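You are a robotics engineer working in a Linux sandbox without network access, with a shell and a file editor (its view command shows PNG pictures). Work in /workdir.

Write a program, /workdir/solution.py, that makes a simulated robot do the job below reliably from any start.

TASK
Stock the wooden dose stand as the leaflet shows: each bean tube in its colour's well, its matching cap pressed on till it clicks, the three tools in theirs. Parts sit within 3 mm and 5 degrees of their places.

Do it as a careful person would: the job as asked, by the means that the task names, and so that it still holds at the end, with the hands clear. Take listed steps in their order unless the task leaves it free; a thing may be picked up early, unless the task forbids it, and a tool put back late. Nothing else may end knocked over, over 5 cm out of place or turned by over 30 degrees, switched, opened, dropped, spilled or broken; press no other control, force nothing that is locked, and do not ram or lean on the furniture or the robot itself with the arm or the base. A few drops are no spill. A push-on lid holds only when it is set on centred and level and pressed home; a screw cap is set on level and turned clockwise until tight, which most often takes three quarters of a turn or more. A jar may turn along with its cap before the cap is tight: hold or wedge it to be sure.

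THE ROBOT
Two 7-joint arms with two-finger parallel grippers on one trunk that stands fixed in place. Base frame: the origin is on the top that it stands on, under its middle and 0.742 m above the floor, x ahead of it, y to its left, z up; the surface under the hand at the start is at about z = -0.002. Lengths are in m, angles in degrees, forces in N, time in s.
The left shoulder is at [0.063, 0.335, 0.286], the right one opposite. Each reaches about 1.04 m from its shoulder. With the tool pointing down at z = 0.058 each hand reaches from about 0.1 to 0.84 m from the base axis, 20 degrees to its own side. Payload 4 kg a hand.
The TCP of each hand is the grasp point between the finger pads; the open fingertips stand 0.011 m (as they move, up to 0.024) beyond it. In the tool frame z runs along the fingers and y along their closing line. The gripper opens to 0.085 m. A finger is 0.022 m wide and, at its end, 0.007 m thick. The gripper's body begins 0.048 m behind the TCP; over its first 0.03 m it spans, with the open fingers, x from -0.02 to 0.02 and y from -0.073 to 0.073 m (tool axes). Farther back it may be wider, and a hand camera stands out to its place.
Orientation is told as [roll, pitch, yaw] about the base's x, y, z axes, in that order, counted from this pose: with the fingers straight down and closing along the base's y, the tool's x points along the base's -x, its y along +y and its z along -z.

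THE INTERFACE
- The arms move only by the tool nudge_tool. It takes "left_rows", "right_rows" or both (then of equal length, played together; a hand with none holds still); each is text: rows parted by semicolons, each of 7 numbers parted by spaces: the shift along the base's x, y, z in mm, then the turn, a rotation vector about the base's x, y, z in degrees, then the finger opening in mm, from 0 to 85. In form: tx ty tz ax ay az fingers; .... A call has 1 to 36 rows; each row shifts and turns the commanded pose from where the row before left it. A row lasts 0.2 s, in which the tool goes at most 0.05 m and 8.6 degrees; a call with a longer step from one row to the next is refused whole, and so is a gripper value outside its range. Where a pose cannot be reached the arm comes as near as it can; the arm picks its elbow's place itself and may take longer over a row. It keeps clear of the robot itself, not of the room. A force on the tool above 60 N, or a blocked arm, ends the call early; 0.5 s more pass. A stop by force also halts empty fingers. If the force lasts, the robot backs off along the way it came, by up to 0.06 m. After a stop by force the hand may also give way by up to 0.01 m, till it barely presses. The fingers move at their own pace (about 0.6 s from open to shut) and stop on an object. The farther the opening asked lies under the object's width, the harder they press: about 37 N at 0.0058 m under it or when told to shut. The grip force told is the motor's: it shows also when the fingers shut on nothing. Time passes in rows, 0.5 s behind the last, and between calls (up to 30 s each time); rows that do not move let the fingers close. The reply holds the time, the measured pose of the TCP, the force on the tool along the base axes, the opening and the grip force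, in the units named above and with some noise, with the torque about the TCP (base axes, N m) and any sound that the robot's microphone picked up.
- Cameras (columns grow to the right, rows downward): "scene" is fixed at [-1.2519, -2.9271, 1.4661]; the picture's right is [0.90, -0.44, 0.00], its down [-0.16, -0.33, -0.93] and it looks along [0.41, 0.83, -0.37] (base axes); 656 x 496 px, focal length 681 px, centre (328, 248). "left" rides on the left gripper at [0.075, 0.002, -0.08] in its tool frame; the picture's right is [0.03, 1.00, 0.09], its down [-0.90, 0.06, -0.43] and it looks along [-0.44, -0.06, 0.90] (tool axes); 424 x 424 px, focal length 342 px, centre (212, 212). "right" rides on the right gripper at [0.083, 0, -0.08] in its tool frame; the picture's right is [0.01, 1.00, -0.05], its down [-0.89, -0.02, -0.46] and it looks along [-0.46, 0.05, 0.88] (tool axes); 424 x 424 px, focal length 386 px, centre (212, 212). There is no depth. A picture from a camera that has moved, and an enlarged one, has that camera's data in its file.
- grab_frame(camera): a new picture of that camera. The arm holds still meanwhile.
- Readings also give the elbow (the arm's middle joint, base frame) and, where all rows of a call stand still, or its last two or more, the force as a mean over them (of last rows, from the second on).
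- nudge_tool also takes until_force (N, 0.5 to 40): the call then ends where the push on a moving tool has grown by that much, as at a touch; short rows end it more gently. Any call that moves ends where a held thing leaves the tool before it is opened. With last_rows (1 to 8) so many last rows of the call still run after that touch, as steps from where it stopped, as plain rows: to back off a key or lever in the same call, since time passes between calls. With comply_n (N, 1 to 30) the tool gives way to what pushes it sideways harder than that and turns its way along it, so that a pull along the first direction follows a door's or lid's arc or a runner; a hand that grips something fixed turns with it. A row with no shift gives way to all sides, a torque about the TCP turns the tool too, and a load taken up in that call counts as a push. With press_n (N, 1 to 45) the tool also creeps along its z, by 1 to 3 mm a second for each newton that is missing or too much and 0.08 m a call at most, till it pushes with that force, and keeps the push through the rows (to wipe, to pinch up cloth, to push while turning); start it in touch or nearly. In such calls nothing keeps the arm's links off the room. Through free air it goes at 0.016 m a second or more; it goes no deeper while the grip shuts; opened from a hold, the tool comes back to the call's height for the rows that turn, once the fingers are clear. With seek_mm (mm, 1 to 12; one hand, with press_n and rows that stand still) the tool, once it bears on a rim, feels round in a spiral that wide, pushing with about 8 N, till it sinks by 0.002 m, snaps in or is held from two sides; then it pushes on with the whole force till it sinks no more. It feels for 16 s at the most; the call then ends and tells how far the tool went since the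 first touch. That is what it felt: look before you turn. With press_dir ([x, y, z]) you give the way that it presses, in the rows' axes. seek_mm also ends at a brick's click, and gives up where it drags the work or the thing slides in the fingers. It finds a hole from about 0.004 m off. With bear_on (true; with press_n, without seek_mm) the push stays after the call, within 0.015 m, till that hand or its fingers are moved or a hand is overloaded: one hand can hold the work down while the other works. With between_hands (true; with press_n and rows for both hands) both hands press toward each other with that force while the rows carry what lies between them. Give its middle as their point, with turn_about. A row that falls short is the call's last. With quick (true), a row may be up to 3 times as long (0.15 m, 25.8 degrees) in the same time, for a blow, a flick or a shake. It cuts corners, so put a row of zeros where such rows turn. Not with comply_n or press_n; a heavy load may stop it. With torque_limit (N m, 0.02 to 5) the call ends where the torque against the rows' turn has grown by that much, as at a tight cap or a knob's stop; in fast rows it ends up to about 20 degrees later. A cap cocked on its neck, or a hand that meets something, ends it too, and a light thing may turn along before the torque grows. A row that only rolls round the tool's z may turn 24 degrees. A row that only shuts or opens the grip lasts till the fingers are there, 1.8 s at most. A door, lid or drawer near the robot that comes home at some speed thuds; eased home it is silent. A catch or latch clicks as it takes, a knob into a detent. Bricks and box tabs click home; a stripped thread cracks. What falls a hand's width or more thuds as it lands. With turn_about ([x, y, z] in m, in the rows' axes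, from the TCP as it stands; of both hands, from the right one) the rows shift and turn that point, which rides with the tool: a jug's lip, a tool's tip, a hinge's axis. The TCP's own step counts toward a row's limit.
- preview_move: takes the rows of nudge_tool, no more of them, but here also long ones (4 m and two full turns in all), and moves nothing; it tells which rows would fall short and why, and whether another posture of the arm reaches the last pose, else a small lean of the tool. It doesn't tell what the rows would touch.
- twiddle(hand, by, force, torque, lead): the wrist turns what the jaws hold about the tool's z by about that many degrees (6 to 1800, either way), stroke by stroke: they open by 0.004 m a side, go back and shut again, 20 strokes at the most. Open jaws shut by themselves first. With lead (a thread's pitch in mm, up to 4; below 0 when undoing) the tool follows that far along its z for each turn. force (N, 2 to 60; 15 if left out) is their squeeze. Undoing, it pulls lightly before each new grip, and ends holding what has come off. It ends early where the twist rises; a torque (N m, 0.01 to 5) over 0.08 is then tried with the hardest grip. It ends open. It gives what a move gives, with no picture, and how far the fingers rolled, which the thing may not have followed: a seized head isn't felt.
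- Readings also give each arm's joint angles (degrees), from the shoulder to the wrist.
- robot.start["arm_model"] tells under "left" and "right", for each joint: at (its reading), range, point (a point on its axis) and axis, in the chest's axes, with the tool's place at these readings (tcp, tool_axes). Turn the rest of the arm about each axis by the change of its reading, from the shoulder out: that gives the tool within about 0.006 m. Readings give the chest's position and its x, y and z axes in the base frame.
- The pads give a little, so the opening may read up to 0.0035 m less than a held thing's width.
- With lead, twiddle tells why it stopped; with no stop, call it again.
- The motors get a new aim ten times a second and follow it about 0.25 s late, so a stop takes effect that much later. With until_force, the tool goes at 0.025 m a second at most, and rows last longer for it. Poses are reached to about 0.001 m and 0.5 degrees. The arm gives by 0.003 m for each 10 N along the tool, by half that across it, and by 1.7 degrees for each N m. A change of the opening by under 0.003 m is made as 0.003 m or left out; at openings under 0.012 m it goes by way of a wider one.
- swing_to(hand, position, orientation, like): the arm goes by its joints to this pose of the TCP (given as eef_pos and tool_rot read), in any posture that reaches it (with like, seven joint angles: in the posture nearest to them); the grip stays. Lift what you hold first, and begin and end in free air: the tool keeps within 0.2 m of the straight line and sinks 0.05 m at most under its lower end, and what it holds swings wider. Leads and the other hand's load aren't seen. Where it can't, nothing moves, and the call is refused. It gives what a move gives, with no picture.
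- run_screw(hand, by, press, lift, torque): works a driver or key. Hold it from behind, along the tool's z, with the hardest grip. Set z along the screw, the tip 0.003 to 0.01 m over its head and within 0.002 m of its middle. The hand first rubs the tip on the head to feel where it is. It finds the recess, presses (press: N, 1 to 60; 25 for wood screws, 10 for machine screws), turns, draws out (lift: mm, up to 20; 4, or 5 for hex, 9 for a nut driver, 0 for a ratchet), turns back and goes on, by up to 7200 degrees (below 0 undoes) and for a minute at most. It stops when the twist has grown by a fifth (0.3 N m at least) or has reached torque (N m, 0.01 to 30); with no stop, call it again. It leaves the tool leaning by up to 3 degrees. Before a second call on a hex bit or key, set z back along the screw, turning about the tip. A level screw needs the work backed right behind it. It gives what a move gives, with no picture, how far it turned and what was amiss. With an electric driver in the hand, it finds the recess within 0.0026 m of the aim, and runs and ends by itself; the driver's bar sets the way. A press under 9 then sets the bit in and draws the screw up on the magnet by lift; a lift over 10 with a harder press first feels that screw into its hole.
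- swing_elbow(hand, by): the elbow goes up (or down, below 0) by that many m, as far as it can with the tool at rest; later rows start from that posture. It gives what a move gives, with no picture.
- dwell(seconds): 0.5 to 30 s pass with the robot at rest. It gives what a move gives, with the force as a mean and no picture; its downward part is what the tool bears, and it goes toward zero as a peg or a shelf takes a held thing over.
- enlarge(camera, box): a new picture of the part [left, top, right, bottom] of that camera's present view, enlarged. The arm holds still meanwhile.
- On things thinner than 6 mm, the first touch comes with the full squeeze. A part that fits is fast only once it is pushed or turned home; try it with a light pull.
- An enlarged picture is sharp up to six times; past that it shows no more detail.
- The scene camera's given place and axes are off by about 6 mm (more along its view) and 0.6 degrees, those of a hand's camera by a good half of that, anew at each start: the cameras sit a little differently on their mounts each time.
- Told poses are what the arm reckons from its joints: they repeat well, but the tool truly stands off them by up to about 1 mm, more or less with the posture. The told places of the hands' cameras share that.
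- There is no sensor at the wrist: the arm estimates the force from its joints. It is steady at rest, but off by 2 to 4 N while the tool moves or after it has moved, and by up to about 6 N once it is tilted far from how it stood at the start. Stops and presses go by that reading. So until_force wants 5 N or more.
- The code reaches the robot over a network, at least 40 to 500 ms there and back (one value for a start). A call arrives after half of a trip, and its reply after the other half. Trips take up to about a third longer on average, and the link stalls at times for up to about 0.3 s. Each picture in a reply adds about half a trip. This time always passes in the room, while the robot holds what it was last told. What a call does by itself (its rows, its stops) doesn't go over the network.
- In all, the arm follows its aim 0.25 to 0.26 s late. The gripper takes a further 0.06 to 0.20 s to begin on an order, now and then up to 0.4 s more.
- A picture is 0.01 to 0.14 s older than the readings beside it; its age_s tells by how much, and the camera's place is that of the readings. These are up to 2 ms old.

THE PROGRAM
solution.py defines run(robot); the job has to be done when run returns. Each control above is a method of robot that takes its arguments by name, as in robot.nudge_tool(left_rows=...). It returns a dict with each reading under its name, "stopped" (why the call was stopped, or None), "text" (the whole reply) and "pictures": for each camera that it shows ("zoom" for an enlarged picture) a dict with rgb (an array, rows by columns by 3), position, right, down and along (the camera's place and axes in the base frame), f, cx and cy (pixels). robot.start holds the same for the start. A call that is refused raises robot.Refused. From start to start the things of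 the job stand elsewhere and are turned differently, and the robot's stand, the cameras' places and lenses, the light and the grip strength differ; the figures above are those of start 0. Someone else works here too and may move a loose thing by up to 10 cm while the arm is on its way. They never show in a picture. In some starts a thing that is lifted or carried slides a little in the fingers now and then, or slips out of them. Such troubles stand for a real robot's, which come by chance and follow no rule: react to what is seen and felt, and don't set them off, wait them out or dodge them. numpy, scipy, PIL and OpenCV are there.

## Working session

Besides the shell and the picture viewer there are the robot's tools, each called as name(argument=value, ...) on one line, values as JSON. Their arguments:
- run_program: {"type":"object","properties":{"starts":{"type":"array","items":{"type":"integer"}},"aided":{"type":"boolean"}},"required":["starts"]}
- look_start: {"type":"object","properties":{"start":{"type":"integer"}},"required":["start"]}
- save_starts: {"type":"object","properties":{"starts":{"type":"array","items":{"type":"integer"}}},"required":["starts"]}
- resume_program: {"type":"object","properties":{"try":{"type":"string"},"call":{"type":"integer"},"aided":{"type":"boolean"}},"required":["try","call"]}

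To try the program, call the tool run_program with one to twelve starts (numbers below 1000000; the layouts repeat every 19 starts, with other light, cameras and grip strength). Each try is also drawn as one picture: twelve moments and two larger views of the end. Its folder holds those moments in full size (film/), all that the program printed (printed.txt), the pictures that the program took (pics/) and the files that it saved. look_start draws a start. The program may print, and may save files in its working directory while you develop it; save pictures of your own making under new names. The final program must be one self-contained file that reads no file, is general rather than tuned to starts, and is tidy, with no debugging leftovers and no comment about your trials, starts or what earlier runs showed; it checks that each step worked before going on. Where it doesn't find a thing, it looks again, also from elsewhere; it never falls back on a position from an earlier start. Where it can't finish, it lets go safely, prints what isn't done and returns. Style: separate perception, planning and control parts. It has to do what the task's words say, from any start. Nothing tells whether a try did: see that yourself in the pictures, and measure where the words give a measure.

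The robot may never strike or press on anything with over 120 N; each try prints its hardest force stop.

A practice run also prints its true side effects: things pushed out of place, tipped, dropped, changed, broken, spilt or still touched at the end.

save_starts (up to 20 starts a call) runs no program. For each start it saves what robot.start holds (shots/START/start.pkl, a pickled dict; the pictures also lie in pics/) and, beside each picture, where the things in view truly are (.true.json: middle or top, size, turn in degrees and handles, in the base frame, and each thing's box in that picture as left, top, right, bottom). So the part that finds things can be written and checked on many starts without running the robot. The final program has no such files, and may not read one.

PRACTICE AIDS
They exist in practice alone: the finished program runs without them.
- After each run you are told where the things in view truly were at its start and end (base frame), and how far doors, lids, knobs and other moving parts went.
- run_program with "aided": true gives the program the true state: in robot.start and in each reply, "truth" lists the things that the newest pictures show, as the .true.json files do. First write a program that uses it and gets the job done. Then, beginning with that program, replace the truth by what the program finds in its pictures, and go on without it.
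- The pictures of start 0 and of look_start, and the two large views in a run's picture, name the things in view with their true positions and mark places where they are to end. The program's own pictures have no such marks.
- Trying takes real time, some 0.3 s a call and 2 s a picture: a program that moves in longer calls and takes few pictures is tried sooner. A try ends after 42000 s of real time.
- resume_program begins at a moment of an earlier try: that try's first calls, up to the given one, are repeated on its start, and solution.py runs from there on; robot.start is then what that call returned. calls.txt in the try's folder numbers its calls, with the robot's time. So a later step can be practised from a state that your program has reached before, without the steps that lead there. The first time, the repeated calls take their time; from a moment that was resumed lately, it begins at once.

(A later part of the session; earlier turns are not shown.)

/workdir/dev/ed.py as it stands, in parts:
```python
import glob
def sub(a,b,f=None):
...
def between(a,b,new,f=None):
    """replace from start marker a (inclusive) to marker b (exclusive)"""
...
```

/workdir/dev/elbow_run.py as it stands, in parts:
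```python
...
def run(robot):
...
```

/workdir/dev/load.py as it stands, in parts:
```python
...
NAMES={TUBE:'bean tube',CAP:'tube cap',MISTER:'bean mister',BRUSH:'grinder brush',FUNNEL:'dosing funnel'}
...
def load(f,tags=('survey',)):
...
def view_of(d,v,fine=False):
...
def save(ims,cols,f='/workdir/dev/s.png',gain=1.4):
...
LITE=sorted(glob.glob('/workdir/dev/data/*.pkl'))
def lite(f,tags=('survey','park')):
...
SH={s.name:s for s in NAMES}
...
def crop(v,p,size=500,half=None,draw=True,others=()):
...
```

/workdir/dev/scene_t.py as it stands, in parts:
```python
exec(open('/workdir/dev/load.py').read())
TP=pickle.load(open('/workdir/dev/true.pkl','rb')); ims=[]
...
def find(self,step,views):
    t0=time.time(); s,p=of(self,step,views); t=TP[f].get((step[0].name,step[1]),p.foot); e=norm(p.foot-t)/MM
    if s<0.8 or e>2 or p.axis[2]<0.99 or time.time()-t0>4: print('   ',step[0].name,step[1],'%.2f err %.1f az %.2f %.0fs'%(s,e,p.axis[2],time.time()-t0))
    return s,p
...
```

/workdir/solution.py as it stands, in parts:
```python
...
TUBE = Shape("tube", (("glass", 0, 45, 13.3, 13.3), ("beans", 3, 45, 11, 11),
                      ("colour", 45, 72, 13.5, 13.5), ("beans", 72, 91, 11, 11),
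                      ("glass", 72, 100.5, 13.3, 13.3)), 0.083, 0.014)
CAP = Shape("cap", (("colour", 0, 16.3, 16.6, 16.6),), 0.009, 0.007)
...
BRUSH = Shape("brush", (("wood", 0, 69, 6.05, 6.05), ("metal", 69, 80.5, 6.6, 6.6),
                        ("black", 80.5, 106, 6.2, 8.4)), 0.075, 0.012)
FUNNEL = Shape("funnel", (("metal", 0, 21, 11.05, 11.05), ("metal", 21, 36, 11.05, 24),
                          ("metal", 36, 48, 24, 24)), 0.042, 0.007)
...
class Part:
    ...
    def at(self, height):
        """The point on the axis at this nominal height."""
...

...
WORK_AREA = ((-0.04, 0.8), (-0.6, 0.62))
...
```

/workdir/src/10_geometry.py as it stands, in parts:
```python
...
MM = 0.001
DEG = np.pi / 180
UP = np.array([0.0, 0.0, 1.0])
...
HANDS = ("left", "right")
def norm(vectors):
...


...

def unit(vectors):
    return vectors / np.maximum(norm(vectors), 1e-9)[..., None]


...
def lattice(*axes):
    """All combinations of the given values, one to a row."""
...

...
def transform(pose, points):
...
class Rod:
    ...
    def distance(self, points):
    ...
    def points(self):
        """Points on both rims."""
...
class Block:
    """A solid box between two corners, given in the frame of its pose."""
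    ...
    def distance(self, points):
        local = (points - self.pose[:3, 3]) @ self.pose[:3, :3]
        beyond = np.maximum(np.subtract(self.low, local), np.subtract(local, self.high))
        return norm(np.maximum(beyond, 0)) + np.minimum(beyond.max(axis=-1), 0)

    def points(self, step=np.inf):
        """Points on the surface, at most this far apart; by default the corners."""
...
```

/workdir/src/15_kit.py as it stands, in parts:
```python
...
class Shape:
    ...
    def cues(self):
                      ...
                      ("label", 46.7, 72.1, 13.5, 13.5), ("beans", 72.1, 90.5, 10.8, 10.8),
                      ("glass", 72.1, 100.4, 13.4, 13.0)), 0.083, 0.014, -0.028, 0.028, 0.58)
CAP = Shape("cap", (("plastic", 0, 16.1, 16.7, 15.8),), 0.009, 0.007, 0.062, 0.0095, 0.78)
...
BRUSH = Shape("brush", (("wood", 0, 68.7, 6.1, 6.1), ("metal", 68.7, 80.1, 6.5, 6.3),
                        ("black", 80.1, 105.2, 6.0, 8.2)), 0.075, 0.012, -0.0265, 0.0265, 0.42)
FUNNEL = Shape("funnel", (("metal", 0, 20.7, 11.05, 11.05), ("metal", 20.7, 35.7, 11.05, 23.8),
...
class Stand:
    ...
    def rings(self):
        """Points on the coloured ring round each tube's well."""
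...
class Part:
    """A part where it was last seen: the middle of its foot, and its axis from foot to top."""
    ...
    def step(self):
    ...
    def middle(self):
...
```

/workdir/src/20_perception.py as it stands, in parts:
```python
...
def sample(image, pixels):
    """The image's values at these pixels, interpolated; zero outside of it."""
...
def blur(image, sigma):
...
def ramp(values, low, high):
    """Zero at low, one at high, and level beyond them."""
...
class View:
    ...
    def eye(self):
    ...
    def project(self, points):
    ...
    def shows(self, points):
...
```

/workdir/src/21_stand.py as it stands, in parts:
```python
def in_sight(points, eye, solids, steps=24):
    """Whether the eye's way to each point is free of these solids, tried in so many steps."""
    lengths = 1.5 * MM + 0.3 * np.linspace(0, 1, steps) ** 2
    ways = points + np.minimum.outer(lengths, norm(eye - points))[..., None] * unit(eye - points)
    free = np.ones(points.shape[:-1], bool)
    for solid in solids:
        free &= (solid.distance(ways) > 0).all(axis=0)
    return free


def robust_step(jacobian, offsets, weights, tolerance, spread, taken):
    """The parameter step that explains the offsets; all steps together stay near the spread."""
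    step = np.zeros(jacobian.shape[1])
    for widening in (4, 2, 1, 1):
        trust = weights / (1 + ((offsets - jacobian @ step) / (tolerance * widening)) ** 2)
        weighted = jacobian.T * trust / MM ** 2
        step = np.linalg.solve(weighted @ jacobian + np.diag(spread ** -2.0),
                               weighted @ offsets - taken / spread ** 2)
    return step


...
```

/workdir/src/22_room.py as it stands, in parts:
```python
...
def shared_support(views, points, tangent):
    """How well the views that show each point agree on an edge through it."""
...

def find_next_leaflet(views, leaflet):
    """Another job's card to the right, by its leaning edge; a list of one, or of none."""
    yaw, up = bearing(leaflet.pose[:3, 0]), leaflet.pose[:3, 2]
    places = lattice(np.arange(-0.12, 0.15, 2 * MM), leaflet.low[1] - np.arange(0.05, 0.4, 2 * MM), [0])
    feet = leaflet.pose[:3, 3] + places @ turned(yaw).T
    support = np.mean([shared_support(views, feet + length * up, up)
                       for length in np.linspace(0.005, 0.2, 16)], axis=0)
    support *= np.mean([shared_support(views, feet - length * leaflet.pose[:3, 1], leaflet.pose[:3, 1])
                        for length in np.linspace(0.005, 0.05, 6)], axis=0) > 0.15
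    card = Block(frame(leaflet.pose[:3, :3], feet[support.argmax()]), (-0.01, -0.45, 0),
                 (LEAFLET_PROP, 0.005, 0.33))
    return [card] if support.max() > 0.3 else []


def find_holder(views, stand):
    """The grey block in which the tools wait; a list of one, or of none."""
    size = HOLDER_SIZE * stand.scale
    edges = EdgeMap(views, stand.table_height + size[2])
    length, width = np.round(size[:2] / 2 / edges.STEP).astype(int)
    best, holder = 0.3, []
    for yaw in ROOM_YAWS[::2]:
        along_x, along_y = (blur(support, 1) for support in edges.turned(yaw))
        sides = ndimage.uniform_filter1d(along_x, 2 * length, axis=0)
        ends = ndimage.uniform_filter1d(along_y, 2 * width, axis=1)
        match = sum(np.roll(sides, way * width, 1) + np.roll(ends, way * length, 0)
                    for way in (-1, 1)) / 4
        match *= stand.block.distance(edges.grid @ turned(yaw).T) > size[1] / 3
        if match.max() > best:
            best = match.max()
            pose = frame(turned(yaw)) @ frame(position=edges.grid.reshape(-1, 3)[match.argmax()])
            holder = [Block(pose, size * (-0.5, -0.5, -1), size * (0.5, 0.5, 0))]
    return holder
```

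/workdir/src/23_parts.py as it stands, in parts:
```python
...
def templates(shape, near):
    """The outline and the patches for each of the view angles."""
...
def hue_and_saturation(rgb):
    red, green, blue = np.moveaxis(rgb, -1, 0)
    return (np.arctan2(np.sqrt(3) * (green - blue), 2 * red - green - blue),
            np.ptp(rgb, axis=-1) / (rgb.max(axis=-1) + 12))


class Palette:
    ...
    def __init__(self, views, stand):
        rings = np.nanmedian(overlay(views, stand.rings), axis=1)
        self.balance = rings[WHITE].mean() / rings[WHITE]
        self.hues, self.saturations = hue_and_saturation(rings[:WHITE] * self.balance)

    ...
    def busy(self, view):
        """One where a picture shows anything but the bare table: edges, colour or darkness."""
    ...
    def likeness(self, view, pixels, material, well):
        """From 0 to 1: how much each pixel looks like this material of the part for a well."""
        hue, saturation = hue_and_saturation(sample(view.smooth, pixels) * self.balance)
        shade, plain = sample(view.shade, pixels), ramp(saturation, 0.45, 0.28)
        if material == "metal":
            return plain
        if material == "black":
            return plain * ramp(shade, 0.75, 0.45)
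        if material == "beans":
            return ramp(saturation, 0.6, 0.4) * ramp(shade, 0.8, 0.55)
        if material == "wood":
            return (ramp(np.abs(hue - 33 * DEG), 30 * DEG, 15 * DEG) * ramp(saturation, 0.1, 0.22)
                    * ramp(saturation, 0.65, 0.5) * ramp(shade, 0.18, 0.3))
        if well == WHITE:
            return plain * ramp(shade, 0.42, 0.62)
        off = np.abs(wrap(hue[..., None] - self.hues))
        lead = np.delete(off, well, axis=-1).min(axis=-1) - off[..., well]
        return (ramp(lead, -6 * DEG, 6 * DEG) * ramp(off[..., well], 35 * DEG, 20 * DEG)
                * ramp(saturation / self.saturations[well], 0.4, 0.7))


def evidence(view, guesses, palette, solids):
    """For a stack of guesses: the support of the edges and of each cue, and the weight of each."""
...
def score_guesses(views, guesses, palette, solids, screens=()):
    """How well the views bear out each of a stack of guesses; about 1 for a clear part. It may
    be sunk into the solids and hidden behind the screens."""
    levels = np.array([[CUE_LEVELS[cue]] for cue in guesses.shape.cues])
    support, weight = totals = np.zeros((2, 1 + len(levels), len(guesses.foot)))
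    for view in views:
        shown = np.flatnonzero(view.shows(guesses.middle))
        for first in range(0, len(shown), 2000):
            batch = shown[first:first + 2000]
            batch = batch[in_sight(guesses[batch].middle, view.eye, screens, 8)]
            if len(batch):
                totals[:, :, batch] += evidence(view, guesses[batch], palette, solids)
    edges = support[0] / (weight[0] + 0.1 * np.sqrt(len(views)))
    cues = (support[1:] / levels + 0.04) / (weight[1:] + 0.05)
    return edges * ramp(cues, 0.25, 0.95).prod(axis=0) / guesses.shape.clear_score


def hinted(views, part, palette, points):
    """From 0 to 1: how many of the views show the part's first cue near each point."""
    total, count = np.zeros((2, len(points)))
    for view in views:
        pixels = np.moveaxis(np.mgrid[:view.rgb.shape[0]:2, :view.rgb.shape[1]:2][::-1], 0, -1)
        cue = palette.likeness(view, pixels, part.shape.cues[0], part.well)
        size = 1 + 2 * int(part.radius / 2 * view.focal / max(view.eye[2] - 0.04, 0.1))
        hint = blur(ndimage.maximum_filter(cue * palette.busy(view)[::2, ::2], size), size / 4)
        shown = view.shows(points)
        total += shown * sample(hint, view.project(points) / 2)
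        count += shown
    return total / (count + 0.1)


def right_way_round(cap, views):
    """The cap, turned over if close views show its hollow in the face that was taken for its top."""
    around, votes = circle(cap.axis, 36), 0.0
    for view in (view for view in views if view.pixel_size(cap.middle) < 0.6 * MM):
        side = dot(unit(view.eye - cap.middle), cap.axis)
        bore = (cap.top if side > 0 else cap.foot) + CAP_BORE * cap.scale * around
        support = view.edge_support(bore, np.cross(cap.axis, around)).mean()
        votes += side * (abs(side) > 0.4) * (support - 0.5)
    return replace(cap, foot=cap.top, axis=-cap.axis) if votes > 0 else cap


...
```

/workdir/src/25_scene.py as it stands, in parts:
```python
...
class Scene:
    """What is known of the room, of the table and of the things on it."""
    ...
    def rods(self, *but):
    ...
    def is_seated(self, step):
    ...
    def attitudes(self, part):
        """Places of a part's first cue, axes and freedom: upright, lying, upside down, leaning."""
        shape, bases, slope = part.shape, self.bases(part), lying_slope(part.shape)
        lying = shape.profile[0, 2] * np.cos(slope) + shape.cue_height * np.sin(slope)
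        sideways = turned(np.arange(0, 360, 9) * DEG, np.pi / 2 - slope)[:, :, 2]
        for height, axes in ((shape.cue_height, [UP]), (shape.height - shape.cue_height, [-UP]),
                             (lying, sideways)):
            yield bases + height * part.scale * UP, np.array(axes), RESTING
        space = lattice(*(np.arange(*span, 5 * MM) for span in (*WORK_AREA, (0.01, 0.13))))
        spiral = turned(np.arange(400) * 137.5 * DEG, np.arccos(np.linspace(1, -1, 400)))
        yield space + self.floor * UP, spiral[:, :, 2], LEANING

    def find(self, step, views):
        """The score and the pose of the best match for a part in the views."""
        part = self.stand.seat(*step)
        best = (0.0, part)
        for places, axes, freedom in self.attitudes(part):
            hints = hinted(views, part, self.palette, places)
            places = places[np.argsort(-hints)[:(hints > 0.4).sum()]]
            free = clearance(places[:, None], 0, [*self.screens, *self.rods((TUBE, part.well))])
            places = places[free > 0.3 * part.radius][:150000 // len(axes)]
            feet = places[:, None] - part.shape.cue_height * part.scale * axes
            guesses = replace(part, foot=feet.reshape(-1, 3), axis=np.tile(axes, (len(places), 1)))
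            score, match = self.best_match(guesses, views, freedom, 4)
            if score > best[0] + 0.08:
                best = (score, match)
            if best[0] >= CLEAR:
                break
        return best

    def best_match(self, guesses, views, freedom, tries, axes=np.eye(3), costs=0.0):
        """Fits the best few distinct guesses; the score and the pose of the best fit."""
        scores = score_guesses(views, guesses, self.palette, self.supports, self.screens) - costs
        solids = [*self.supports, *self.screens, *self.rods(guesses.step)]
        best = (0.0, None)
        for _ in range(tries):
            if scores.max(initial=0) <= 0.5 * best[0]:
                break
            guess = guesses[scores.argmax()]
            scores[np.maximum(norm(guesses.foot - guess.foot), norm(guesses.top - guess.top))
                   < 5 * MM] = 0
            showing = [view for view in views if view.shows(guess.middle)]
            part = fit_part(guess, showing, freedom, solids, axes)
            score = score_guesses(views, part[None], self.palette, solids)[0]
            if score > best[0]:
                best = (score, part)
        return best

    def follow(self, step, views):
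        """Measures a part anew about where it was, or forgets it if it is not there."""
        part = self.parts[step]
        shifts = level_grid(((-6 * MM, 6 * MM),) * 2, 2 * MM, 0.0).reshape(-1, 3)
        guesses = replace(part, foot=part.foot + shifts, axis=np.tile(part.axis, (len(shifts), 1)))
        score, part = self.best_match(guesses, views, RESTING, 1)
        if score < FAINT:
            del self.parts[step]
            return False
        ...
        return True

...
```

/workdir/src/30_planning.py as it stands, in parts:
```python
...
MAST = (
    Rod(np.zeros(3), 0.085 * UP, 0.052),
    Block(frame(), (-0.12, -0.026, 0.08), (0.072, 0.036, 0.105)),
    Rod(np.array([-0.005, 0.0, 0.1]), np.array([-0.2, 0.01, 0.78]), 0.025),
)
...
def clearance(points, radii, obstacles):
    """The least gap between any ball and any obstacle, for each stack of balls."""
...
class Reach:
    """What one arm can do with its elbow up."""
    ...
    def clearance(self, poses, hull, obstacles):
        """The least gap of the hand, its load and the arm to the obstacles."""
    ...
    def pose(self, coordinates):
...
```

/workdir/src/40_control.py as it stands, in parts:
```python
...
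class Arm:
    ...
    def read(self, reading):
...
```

```bash
cd /workdir; kill -- -$(cat /tmp/bash_jobs.1000/492cfc04e02d/pid); cat >> dev/load.py <<'E'
def scene_of(d,V):
    R=[Reach(d['start']['arm_model'][h],np.array(d['start']['chest position'])) for h in HANDS]
    S=Scene([v for v in V if v.eye[2]>0.4],d['stand'],[*MAST,*R[0].column,*R[1].column]); S.holder=find_holder([v for v in V if v.eye[2]>0.4],S.stand); S.R=R
    return S
TP=pickle.load(open('/workdir/dev/true.pkl','rb'))
def fill(S,f):
    S.parts={(SH[k[0]],k[1]):Part(SH[k[0]],S.stand.scale,p,UP,k[1]) for k,p in TP[f if '/' in f else f'/workdir/dev/data/{f}.pkl'].items()}
E
cat > /tmp/a.py <<'E'
exec(open('/workdir/dev/load.py').read())
import cProfile,pstats
ims=[]
for f,w in(('009_6',4),('014_20',4),('009_16',5)):
    d,V=lite(f); S=scene_of(d,V); fill(S,f); p=S.parts.pop((TUBE,w)); print(p.foot,S.floor,hinted(V,p,S.palette,p.at(TUBE.cue_height)[None]),score_guesses(V,p[None],S.palette,[]),clearance(p.at(TUBE.cue_height)[None],0,S.screens),clearance(p.foot[None],0,S.walls))
    W=[v for v in V if v.shows(p.middle)]; print(np.array([np.divide(*evidence(v,p[None],S.palette,[]))[:,0] for v in W]).T.round(2))
    ims+=([crop(v,p,200,draw=False) for v in W]*8)[:8]
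save(ims,8,gain=1.2)
del S.parts[FUNNEL,9]; del S.parts[CAP,0]; templates(FUNNEL,False); templates(CAP,False)
cProfile.run('S.find((FUNNEL,9),V);S.find((CAP,0),V);templates(BRUSH,False)','/tmp/prof'); pstats.Stats('/tmp/prof').sort_stats('cumtime').print_stats(22)
E
python3 /tmp/a.py | cut -c1-130 | grep -v '^$'
```

```text
[ 0.27   0.247 -0.003] -0.0031522462092443346 [0.60351105] [0.6725818] 0.17190056343262572 0.2685757769263039
[[0.79 0.67 0.69 0.68 0.62 0.68 0.74]
 [0.   0.27 0.23 0.26 0.55 0.25 0.7 ]
 [1.   1.   1.   1.   1.   1.   1.  ]]
[ 0.121  0.263 -0.004] -0.004308201699148237 [0.7034401] [0.61378352] 0.04060905032059435 0.20100000000000107
[[0.55 0.55 0.64 0.62]
 [0.2  0.39 0.33 0.52]
 [1.   1.   1.   1.  ]]
[ 0.079  0.251 -0.005] -0.0044942743431582236 [0.60204874] [0.47468018] 0.03115546808441194 0.17811725566441974
[[0.55 0.66 0.22]
 [0.49 0.54 0.  ]
 [1.   1.   0.69]]
Mon Jan  4 15:50:16 2027    /tmp/prof
         1332270 function calls (1332268 primitive calls) in 13.616 seconds
   Ordered by: cumulative time
   List reduced from 327 to 22 due to restriction <22>
   ncalls  tottime  percall  cumtime  percall filename:lineno(function)
        1    0.000    0.000   13.616   13.616 {built-in method builtins.exec}
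        1    0.000    0.000   13.616   13.616 <string>:1(<module>)
        2    0.003    0.002   13.229    6.614 /workdir/src/25_scene.py:90(find)
        2    0.003    0.002   11.642    5.821 /workdir/src/25_scene.py:108(best_match)
       10    0.027    0.003    8.301    0.830 /workdir/src/23_parts.py:151(score_guesses)
      300    0.170    0.001    6.776    0.023 /workdir/src/23_parts.py:129(evidence)
     1250    0.362    0.000    6.714    0.005 /workdir/src/21_stand.py:1(in_sight)
     5522    1.462    0.000    4.499    0.001 /workdir/src/10_geometry.py:142(distance)
    30767    4.039    0.000    4.039    0.000 {method 'reduce' of 'numpy.ufunc' objects}
        8    0.007    0.001    3.330    0.416 /workdir/src/23_parts.py:207(fit_part)
      350    0.006    0.000    3.287    0.009 /workdir/src/23_parts.py:198(part_edges)
     5992    0.004    0.000    2.985    0.000 {method 'max' of 'numpy.ndarray' objects}
     4101    1.707    0.000    1.709    0.000 /workdir/src/20_perception.py:82(project)
    11219    1.050    0.000    1.552    0.000 /workdir/src/10_geometry.py:120(distance)
        2    0.010    0.005    1.399    0.700 /workdir/src/23_parts.py:168(hinted)
      441    0.061    0.000    1.386    0.003 /workdir/src/23_parts.py:75(hue_and_saturation)
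    47708    0.062    0.000    1.366    0.000 /workdir/src/10_geometry.py:33(dot)
    47708    1.270    0.000    1.270    0.000 {built-in method numpy._core._multiarray_umath.c_einsum}
    36150    0.206    0.000    1.141    0.000 /workdir/src/10_geometry.py:29(norm)
      300    0.133    0.000    1.105    0.004 /workdir/src/20_perception.py:108(edge_support)
```

View /workdir/dev/s.png

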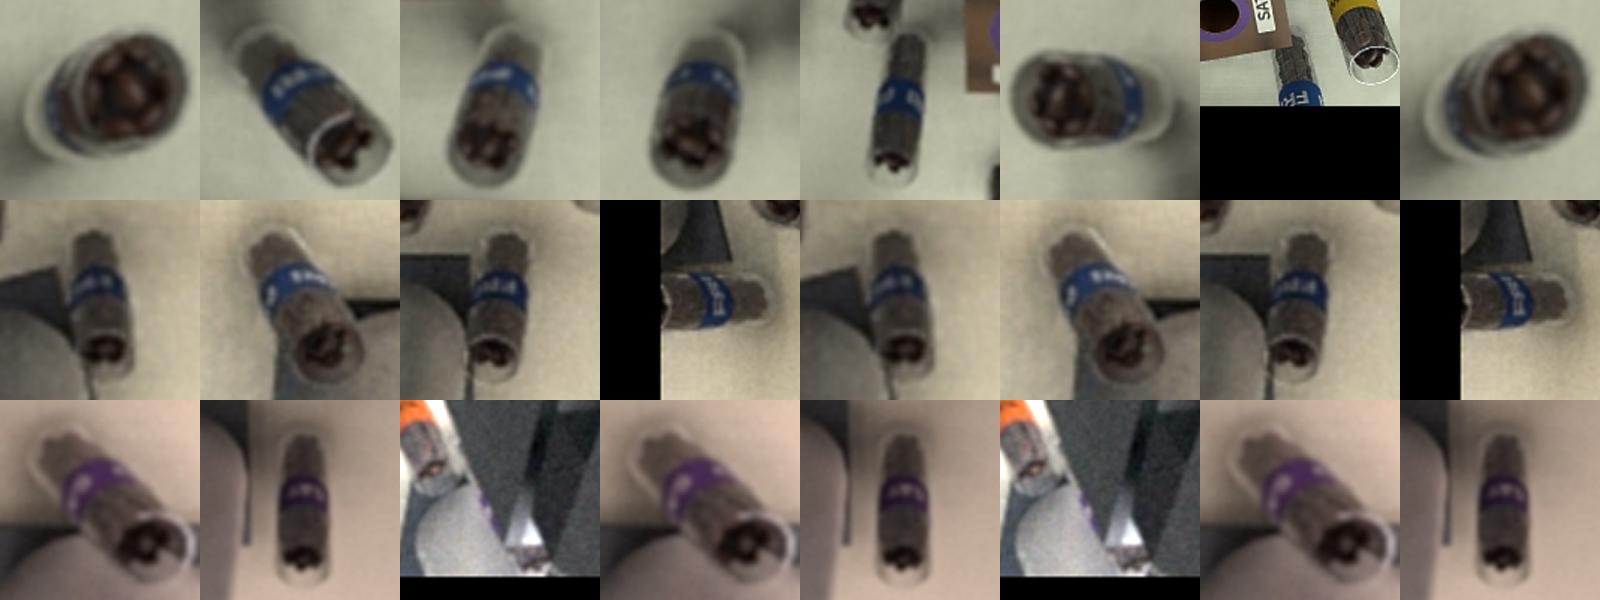

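```bash
cd /workdir; python3 - <<'E'
exec(open('/workdir/dev/ed.py').read())
sub('''        return norm(np.maximum(beyond, 0)) + np.minimum(beyond.max(axis=-1), 0)''','''        return norm(np.maximum(beyond, 0)) + np.minimum(largest(beyond), 0)''')
sub('''def unit(vectors):''','''def largest(vectors):
    return np.maximum(np.maximum(vectors[..., 0], vectors[..., 1]), vectors[..., 2])


def unit(vectors):''')
sub("np.ptp(rgb, axis=-1) / (rgb.max(axis=-1) + 12))","(largest(rgb) + largest(-rgb)) / (largest(rgb) + 12))")
sub("self.hues, self.saturations = hue_and_saturation(rings[:WHITE] * self.balance)","""self.hues, _ = hue_and_saturation(rings[:WHITE] * self.balance)
        # The table and the beans are brownish, so warm hues have to be stronger to count.
        self.palest = np.where(np.cos(self.hues - 25 * DEG) > 0.5, 0.27, 0.15)""")
sub("ramp(saturation / self.saturations[well], 0.4, 0.7)","ramp(saturation / self.palest[well], 1, 1.75)")
sub('''    return edges * ramp(cues, 0.25, 0.95).prod(axis=0) / guesses.shape.clear_score''','''    agreement = np.interp(cues, (0.25, 0.9, 2), (0, 0.97, 1.15)).prod(axis=0)
    return edges * agreement / guesses.shape.clear_score''')
sub("0.028, 0.58)","0.028, 0.64)"); sub("0.0265, 0.42)","0.0265, 0.54)")
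between('def in_sight(','def robust_step','''def in_sight(points, eye, solids, steps=24):
    """Whether the eye's way to each point is free of these solids, tried in so many steps."""
    lengths = 1.5 * MM + 0.3 * np.linspace(0, 1, steps) ** 2
    ways = points + np.minimum.outer(lengths, norm(eye - points))[..., None] * unit(eye - points)
    extent = norm(points - points[:1]).max(initial=0)
    free = np.ones(len(points), bool)
    for solid in solids:
        close = ways[(solid.distance(ways[:, :1]) <= extent).any(axis=1)]
        if len(close):
            free &= (solid.distance(close) > 0).all(axis=0)
    return free


''')
sub('''        shown = np.flatnonzero(view.shows(guesses.middle))
''','''        hopeful = support[0] > 0.3 * (weight[0] - 1.4)
        shown = np.flatnonzero(hopeful & view.shows(guesses.middle))
''')
between('def hinted(','def right_way_round','''def hinted(views, part, palette, points):
    """The points near which most views show the part's first cue, the likeliest first."""
    total, count = np.zeros((2, len(points)))
    for view in views:
        pixels = np.moveaxis(np.mgrid[:view.rgb.shape[0]:2, :view.rgb.shape[1]:2][::-1], 0, -1)
        cue = palette.likeness(view, pixels, part.shape.cues[0], part.well)
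        size = 1 + 2 * int(part.radius / 2 * view.focal / max(view.eye[2] - 0.04, 0.1))
        hint = blur(ndimage.maximum_filter(cue, size), size / 4) * palette.busy(view)[::2, ::2]
        shown = np.flatnonzero(total > 0.5 * count - 1.3)
        shown = shown[view.shows(points[shown])]
        total[shown] += sample(hint, view.project(points[shown]) / 2)
        count[shown] += 1
    share = total / (count + 0.2)
    return points[np.argsort(-share)[:np.sum(share > 0.4)]]


''')
between('''            hints = hinted(views''','''            if score > best[0] + 0.08''','''            places = hinted(views, part, self.palette, places)
            places = places[clearance(places[:, None], 0, solids) > 0.3 * part.radius]
            places = places[:100000 // len(axes)]
            feet = places[:, None] - part.shape.cue_height * part.scale * axes
            guesses = replace(part, foot=feet.reshape(-1, 3), axis=np.tile(axes, (len(places), 1)))
            guesses = guesses[np.minimum(guesses.foot, guesses.top)[:, 2] > self.floor - MM]
            score, match = self.best_match(guesses, views, freedom, 3)
''')
sub('''        best = (0.0, part)
        for places''','''        solids = [*self.supports, *self.screens, *self.rods((TUBE, part.well))]
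        best = (0.0, part)
        for places''')
sub("np.arange(*span, 5 * MM) for span in (*WORK_AREA, (0.01, 0.13))","np.arange(*span, 6 * MM) for span in (*WORK_AREA, (0.012, 0.12))")
sub("if scores.max(initial=0) <= 0.5 * best[0]:","if scores.max(initial=0) <= 0.6 * best[0]:")
E
sed -i 's/time.time()-t0>4/time.time()-t0>6/' dev/scene_t.py
(python3 dev/scene_t.py 0 > /tmp/o1 2>&1 & python3 dev/scene_t.py 1 > /tmp/o2 2>&1; wait; cat /tmp/o1 /tmp/o2); python3 -c "
import cv2,numpy as np; cv2.imwrite('/workdir/dev/s.png',np.vstack([cv2.imread(f'/tmp/m{i}.png') for i in (0,1)]))"
```

```text
Traceback (most recent call last):
  File "/workdir/dev/scene_t.py", line 12, in <module>
    S=Scene([v for v in V if v.eye[2]>0.4],s,[*MAST,*R[0].column,*R[1].column]); t1=time.time(); S.survey(V)
                                                                                                 ~~~~~~~~^^^
  File "/workdir/src/25_scene.py", line 52, in survey
    self.update(views, FAINT + 0.1)
    ~~~~~~~~~~~^^^^^^^^^^^^^^^^^^^^
  File "/workdir/src/25_scene.py", line 63, in update
    score, part = self.find(step, views)
                  ~~~~~~~~~^^^^^^^^^^^^^
  File "/workdir/dev/scene_t.py", line 5, in find
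    t0=time.time(); s,p=of(self,step,views); t=TP[f].get((step[0].name,step[1]),p.foot); e=norm(p.foot-t)/MM
                        ~~^^^^^^^^^^^^^^^^^
  File "/workdir/src/25_scene.py", line 102, in find
    score, match = self.best_match(guesses, views, freedom, 3)
                   ~~~~~~~~~~~~~~~^^^^^^^^^^^^^^^^^^^^^^^^^^^^
  File "/workdir/src/25_scene.py", line 111, in best_match
    scores = score_guesses(views, guesses, self.palette, self.supports, self.screens) - costs
             ~~~~~~~~~~~~~^^^^^^^^^^^^^^^^^^^^^^^^^^^^^^^^^^^^^^^^^^^^^^^^^^^^^^^^^^^
  File "/workdir/src/23_parts.py", line 165, in score_guesses
    totals[:, :, batch] += evidence(view, guesses[batch], palette, solids)
                           ~~~~~~~~^^^^^^^^^^^^^^^^^^^^^^^^^^^^^^^^^^^^^^^
  File "/workdir/src/23_parts.py", line 147, in evidence
    weights = [view.shows(group) & in_sight(group, view.eye, solids, steps) for group in points]
                                   ~~~~~~~~^^^^^^^^^^^^^^^^^^^^^^^^^^^^^^^^
  File "/workdir/src/21_stand.py", line 8, in in_sight
    close = ways[(solid.distance(ways[:, :1]) <= extent).any(axis=1)]
            ~~~~^^^^^^^^^^^^^^^^^^^^^^^^^^^^^^^^^^^^^^^^^^^^^^^^^^^^^
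IndexError: boolean index did not match indexed array along axis 1; size of axis is 438 but size of corresponding boolean axis is 48
Traceback (most recent call last):
  File "/workdir/dev/scene_t.py", line 12, in <module>
    S=Scene([v for v in V if v.eye[2]>0.4],s,[*MAST,*R[0].column,*R[1].column]); t1=time.time(); S.survey(V)
                                                                                                 ~~~~~~~~^^^
  File "/workdir/src/25_scene.py", line 52, in survey
    self.update(views, FAINT + 0.1)
    ~~~~~~~~~~~^^^^^^^^^^^^^^^^^^^^
  File "/workdir/src/25_scene.py", line 63, in update
    score, part = self.find(step, views)
                  ~~~~~~~~~^^^^^^^^^^^^^
  File "/workdir/dev/scene_t.py", line 5, in find
    t0=time.time(); s,p=of(self,step,views); t=TP[f].get((step[0].name,step[1]),p.foot); e=norm(p.foot-t)/MM
                        ~~^^^^^^^^^^^^^^^^^
  File "/workdir/src/25_scene.py", line 102, in find
    score, match = self.best_match(guesses, views, freedom, 3)
                   ~~~~~~~~~~~~~~~^^^^^^^^^^^^^^^^^^^^^^^^^^^^
  File "/workdir/src/25_scene.py", line 111, in best_match
    scores = score_guesses(views, guesses, self.palette, self.supports, self.screens) - costs
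             ~~~~~~~~~~~~~^^^^^^^^^^^^^^^^^^^^^^^^^^^^^^^^^^^^^^^^^^^^^^^^^^^^^^^^^^^
  File "/workdir/src/23_parts.py", line 165, in score_guesses
    totals[:, :, batch] += evidence(view, guesses[batch], palette, solids)
                           ~~~~~~~~^^^^^^^^^^^^^^^^^^^^^^^^^^^^^^^^^^^^^^^
  File "/workdir/src/23_parts.py", line 147, in evidence
    weights = [view.shows(group) & in_sight(group, view.eye, solids, steps) for group in points]
                                   ~~~~~~~~^^^^^^^^^^^^^^^^^^^^^^^^^^^^^^^^
  File "/workdir/src/21_stand.py", line 8, in in_sight
    close = ways[(solid.distance(ways[:, :1]) <= extent).any(axis=1)]
            ~~~~^^^^^^^^^^^^^^^^^^^^^^^^^^^^^^^^^^^^^^^^^^^^^^^^^^^^^
IndexError: boolean index did not match indexed array along axis 1; size of axis is 514 but size of corresponding boolean axis is 48[ WARN:0@0.007] global loadsave.cpp:275 findDecoder imread_('/tmp/m0.png'): can't open/read file: check file path/integrity
[ WARN:0@0.008] global loadsave.cpp:275 findDecoder imread_('/tmp/m1.png'): can't open/read file: check file path/integrity
Traceback (most recent call last):
  File "<string>", line 2, in <module>
    import cv2,numpy as np; cv2.imwrite('/workdir/dev/s.png',np.vstack([cv2.imread(f'/tmp/m{i}.png') for i in (0,1)]))
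                            ~~~~~~~~~~~^^^^^^^^^^^^^^^^^^^^^^^^^^^^^^^^^^^^^^^^^^^^^^^^^^^^^^^^^^^^^^^^^^^^^^^^^^^^^^^
cv2.error: OpenCV(4.12.0) :-1: error: (-5:Bad argument) in function 'imwrite'
> Overload resolution failed:
>  - img data type = object is not supported
>  - Expected Ptr<cv::UMat> for argument 'img'
```

```bash
cd /workdir; python3 - <<'E'
exec(open('/workdir/dev/ed.py').read())
sub('''    lengths = 1.5 * MM + 0.3 * np.linspace(0, 1, steps) ** 2
''','''    shape, points = points.shape[:-1], points.reshape(-1, 3)
    lengths = 1.5 * MM + 0.3 * np.linspace(0, 1, steps) ** 2
''')
sub('''(solid.distance(close) > 0).all(axis=0)
    return free''','''(solid.distance(close) > 0).all(axis=0)
    return free.reshape(shape)''')
E
cat >> dev/load.py <<'E'
import traceback
def _hook(t,e,tb): print(' < '.join(f'{os.path.basename(x.filename)}:{x.lineno}' for x in traceback.extract_tb(tb)[::-1][:6]),repr(e)[:300])
sys.excepthook=_hook
E
cat > dev/two.sh <<'E'
(timeout 560 python3 $1 0 $2 > /tmp/o1 2>&1 & timeout 560 python3 $1 1 $2 > /tmp/o2 2>&1; wait; cat /tmp/o1 /tmp/o2)
E
sh dev/two.sh dev/scene_t.py; python3 -c "
import cv2,numpy as np; cv2.imwrite('/workdir/dev/s.png',np.vstack([cv2.imread(f'/tmp/m{i}.png') for i in (0,1)]))" 2>&1 | tail -1
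```

```text
/009_0.pkl 17 4+29s [array([ 0.494, -0.522])] [0.365 0.201]
009_12.pkl 17 3+22s [array([ 0.375, -0.511])] [0.359 0.183]
    tube 3 0.65 err 2.2 az 1.00 11s
    tube 5 0.61 err 1.9 az 1.00 11s
    tube 6 0.89 err 2.5 az 1.00 1s
009_16.pkl 17 3+43s [array([ 0.434, -0.504])] [0.388 0.231]
/009_5.pkl 17 3+23s [array([ 0.464, -0.43 ])] [0.385 0.307]
    funnel 9 0.99 err 2.2 az 1.00 1s
/013_0.pkl 17 3+22s [array([ 0.498, -0.524])] [0.363 0.201]
014_21.pkl 17 3+23s [array([ 0.505, -0.494])] [0.33  0.238]
    tube 3 0.57 err 0.6 az 1.00 11s
    funnel 9 0.87 err 344.7 az -0.89 12s
014_32.pkl 17 3+44s [array([ 0.486, -0.487])] [0.368 0.248]
    tube 0 0.79 err 0.9 az 1.00 1s
014_34.pkl 17 3+21s [array([ 0.44, -0.47])] [0.35  0.284]
009_11.pkl 17 4+27s [array([ 0.447, -0.46 ])] [0.418 0.283]
009_14.pkl 17 3+24s [array([ 0.486, -0.472])] [0.445 0.224]
/009_4.pkl 17 3+25s [array([ 0.491, -0.421])] [0.371 0.308]
    funnel 9 0.99 err 4.0 az 1.00 1s
/009_6.pkl 17 3+21s [array([ 0.58 , -0.352])] [0.389 0.361]
    tube 6 1.02 err 3.1 az 1.00 2s
014_20.pkl 17 3+24s [array([ 0.524, -0.442])] [0.393 0.305]
    cap 2 1.07 err 2.0 az 1.00 1s
    cap 6 0.77 err 3.0 az 1.00 1s
    funnel 9 0.91 err 4.6 az 1.00 2s
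014_28.pkl 17 3+23s [array([ 0.497, -0.469])] [0.342 0.27 ]
    cap 4 0.81 err 53.0 az -1.00 11s
014_33.pkl 17 3+32s [array([ 0.417, -0.378])] [0.443 0.226]
```

View /workdir/dev/s.png

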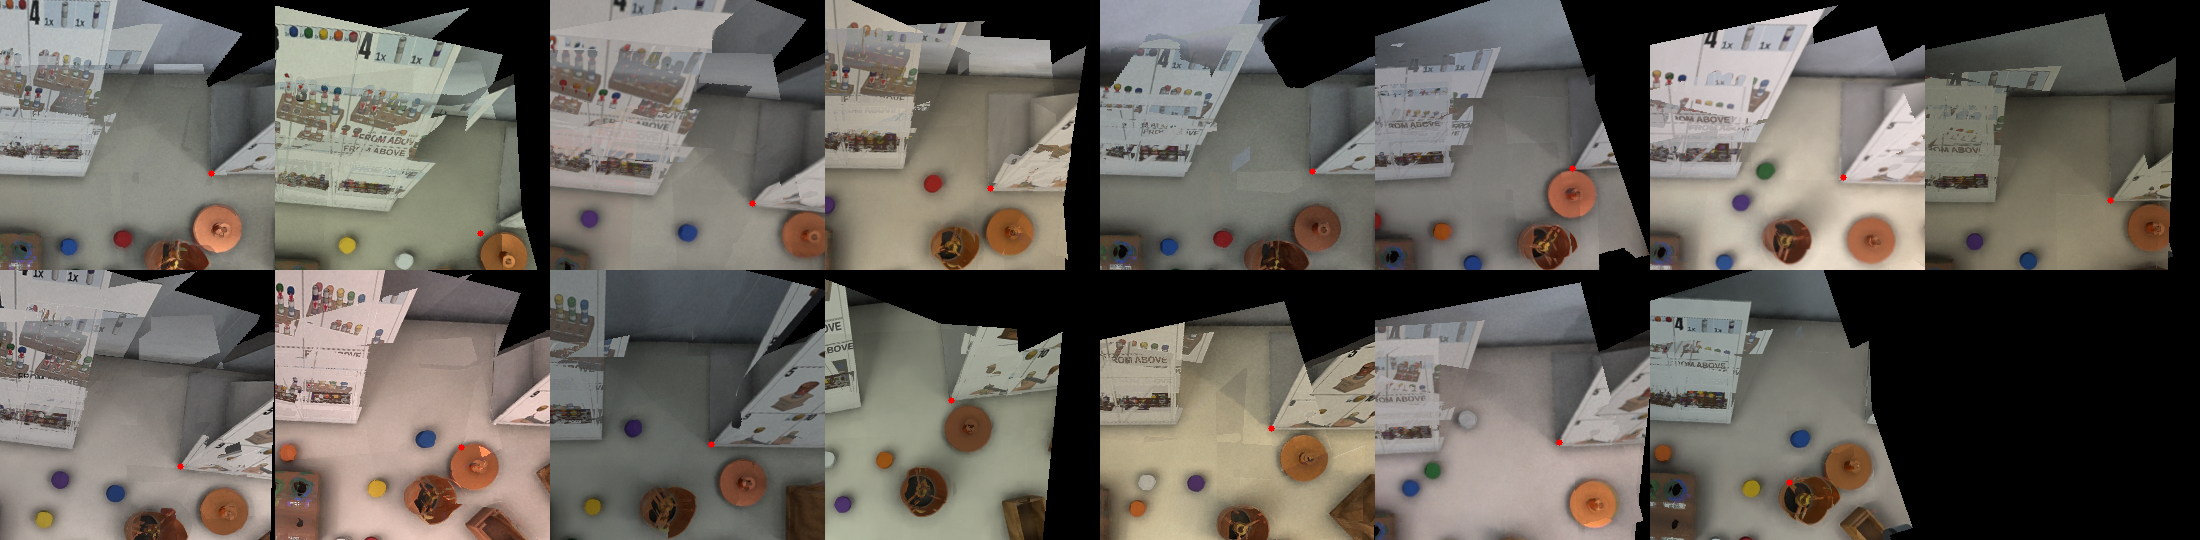

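```bash
cd /workdir; python3 - <<'E'
exec(open('/workdir/dev/ed.py').read())
between('def find_next_leaflet','def find_holder','''def find_next_leaflet(views, leaflet):
    """Another job's card in line with the leaflet, by its left side; a list of one, or of none."""
    ys = leaflet.low[1] - np.arange(0.08, 0.4, 2 * MM)
    face = lattice(np.arange(-10, 11, 2) * MM, ys, np.linspace(0.005, 0.15, 16))
    sides = shared_support(views, transform(leaflet.pose, face), leaflet.pose[:3, 2])
    sides = sides.reshape(-1, len(ys), 16).mean(axis=2).max(axis=0)
    return [Block(leaflet.pose, (-0.01, left - 0.45, 0), (LEAFLET_PROP, left, 0.33))
            for left in ys[sides > max(0.8 * sides.max(), 0.35)][:1]]


''')
sub("edges = support[0] / (weight[0] + 0.1 * np.sqrt(len(views)))","edges = support[0] / (np.maximum(weight[0], 0.55 * min(len(views), 3)) + 0.1)")
sub("0.27, 0.15)","0.27, 0.125)")
sub('''        """Places of a part's first cue, axes and freedom: upright, lying, upside down, leaning."""''','''        """Upright, upside down, lying and leaning: the places that a part's first cue may have,
        its axes, its freedom in a fit, and the doubt in such a match."""''')
between('''        for height, axes in ((shape.cue''','''        space =''','''        for height, axes, doubt in ((shape.cue_height, [UP], 0.0),
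                                    (shape.height - shape.cue_height, [-UP], 0.08),
                                    (lying, sideways, 0.08)):
            yield bases + height * part.scale * UP, np.array(axes), RESTING, doubt
''')
sub("spiral[:, :, 2], LEANING","spiral[:, :, 2], LEANING, 0.25")
sub("for places, axes, freedom in self","for places, axes, freedom, doubt in self")
sub('''            if score > best[0] + 0.08:
                best = (score, match)''','''            if score - doubt > best[0]:
                best = (score - doubt, match)''')
sub("((-6 * MM, 6 * MM),) * 2, 2 * MM","((-9 * MM, 9 * MM),) * 2, 1.5 * MM")
E
sh dev/two.sh dev/scene_t.py
cat > /tmp/a.py <<'E'
exec(open('/workdir/dev/load.py').read())
ims=[]
for f in LITE[8:]:
    d,V=lite(f); F=[view_of(d,r) for r in d['views'] if r['tag']=='final']
    L={tuple(t['centre']):t for v in F for t in v.rec['truth'] if t['name'] in NAMES.values() and t['tilt']>10}
    if not L: continue
    S=scene_of(d,V); print(f,[(t['name'],t['centre'],t['tilt']) for t in L.values()])
    for st in sorted(STEPS, key=lambda step: (step[0] is FUNNEL, step[1] >= WHITE)):
        t0=time.time(); s,p=S.find(st,F); S.parts[st]=p
        if S.is_seated(st): print(st[0].name[0],st[1],'%.2f'%s,end='; ')
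        else:
            print('\n',st[0].name,st[1],'%.2f'%s,p.middle.round(4),p.axis.round(2),'%.0fs'%(time.time()-t0))
            if p.axis[2]<0.9: ims+=([crop(v,p,250) for v in F if v.shows(p.middle)]*4)[:4]
save(ims,8,gain=1.2)
E
python3 /tmp/a.py
```

```text
/009_0.pkl 17 3+32s [array([ 0.496, -0.017])] [0.365 0.201]
009_12.pkl 17 3+23s [array([ 0.442, -0.039])] [0.359 0.183]
    tube 3 0.89 err 2.2 az 1.00 1s
    tube 5 0.79 err 1.9 az 1.00 1s
    tube 6 0.94 err 2.5 az 1.00 2s
009_16.pkl 17 3+25s [array([ 0.474, -0.046])] [0.388 0.231]
/009_5.pkl 17 3+24s [array([0.504, 0.   ])] [0.385 0.307]
    funnel 9 1.08 err 2.2 az 1.00 1s
/013_0.pkl 17 2+22s [array([ 0.496, -0.017])] [0.363 0.201]
014_21.pkl 17 3+23s [array([0.473, 0.025])] [0.33  0.238]
    funnel 9 0.77 err 2.3 az 1.00 1s
014_32.pkl 17 2+23s [array([ 0.488, -0.009])] [0.368 0.248]
014_34.pkl 17 3+21s [array([ 0.44 , -0.008])] [0.35  0.284]
009_11.pkl 17 3+29s [array([ 0.504, -0.062])] [0.418 0.283]
009_14.pkl 17 3+25s [array([ 0.545, -0.029])] [0.445 0.224]
/009_4.pkl 17 3+27s [array([0.498, 0.009])] [0.371 0.308]
    funnel 9 1.08 err 4.0 az 1.00 1s
/009_6.pkl 17 3+24s [array([0.517, 0.096])] [0.389 0.361]
    tube 6 1.13 err 3.1 az 1.00 2s
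014_20.pkl 17 2+25s [array([0.532, 0.   ])] [0.393 0.305]
    cap 2 1.12 err 2.0 az 1.00 1s
    cap 6 0.85 err 3.0 az 1.00 1s
    funnel 9 0.97 err 4.6 az 1.00 2s
014_28.pkl 17 2+23s [array([0.468, 0.02 ])] [0.342 0.27 ]
014_33.pkl 17 2+23s [] [0.443 0.226]
/workdir/dev/data/014_21.pkl [('tube cap', [0.055, -0.107, 0.002], 180)]

 tube 0 0.17 [0.3357 0.0838 0.05  ] [-0.56  0.83  0.  ] 7s

 tube 1 0.21 [ 0.345  -0.3823  0.0452] [-0.  0.  1.] 9s

 tube 2 0.23 [ 0.3469 -0.0435  0.0498] [-0.11  0.99  0.01] 9s

 tube 3 0.30 [ 0.3324 -0.0837  0.0881] [-0.  0.  1.] 6s

 tube 4 0.20 [ 0.3139 -0.1441  0.05  ] [1.   0.02 0.  ] 7s
c 0 0.98; c 1 0.99; c 2 1.06; c 3 0.91; c 4 0.98; t 5 0.85; 
 cap 5 1.13 [ 0.0539 -0.1078  0.002 ] [-0.  0.  1.] 0s

 tube 6 0.43 [ 0.4994 -0.0029  0.0451] [-0.  0.  1.] 11s

 cap 6 0.54 [0.2618 0.03   0.0439] [0. 0. 1.] 9s
b 8 1.09; m 7 0.95; 
 funnel 9 1.08 [0.171  0.3111 0.0178] [-0. -0.  1.] 1s
/workdir/dev/data/014_28.pkl [('dosing funnel', [0.272, -0.096, 0.047], 59)]

 tube 0 0.17 [0.2942 0.1151 0.0461] [0.99 0.12 0.  ] 7s

 tube 1 0.34 [ 0.2412 -0.5675  0.0053] [0.44 0.9  0.  ] 8s

 tube 2 0.16 [0.3391 0.0269 0.0461] [-0.44 -0.9   0.  ] 9s

 tube 3 0.56 [ 0.3232 -0.0519  0.0821] [-0.  0.  1.] 7s

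 tube 4 0.19 [ 0.3057 -0.0993  0.0461] [ 0.96 -0.29  0.  ] 6s
c 0 0.92; c 1 0.97; c 2 1.05; c 3 0.80; c 4 0.92; 
 tube 5 0.52 [0.2543 0.1073 0.0825] [-0.  0.  1.] 7s
c 5 0.85; 
 tube 6 0.35 [0.2385 0.2578 0.028 ] [ 0.12 -0.99  0.  ] 9s
c 6 0.99; b 8 0.87; 
 mister 7 0.66 [0.431  0.4477 0.0004] [1.   0.01 0.  ] 9s

 funnel 9 0.79 [0.3953 0.2482 0.0213] [-0.  0. -1.] 2s
/workdir/dev/data/014_33.pkl [('bean mister', [0.415, 0.166, 0.007], 90)]

 tube 0 0.14 [0.3849 0.0769 0.0532] [ 0.99 -0.11  0.  ] 6s

 tube 1 0.17 [ 0.3382 -0.089   0.0907] [ 0. -0.  1.] 9s
t 2 1.00; 
 tube 3 0.43 [ 0.4064 -0.0995  0.0622] [-0. -0. -1.] 7s

 tube 4 0.25 [ 0.3976 -0.1399  0.0532] [ 0.03 -1.    0.  ] 7s
c 0 0.94; c 1 1.00; 
 cap 2 1.15 [ 0.4044 -0.3016  0.0056] [-0.  0.  1.] 0s
c 3 0.94; c 4 1.01; 
 tube 5 0.26 [0.3484 0.0747 0.0906] [-0.  0.  1.] 6s
c 5 0.81; 
 tube 6 0.46 [0.4845 0.1987 0.0548] [-0.  0.  1.] 10s

 cap 6 0.61 [0.3461 0.0122 0.0474] [-0. -0.  1.] 8s

 brush 8 0.89 [ 0.3765 -0.1886  0.0047] [-1.    0.07  0.02] 6s

 mister 7 1.12 [0.4146 0.1671 0.0055] [-0.99  0.12  0.  ] 5s

 funnel 9 1.13 [ 0.3402 -0.1511  0.0632] [0. 0. 1.] 1s
```

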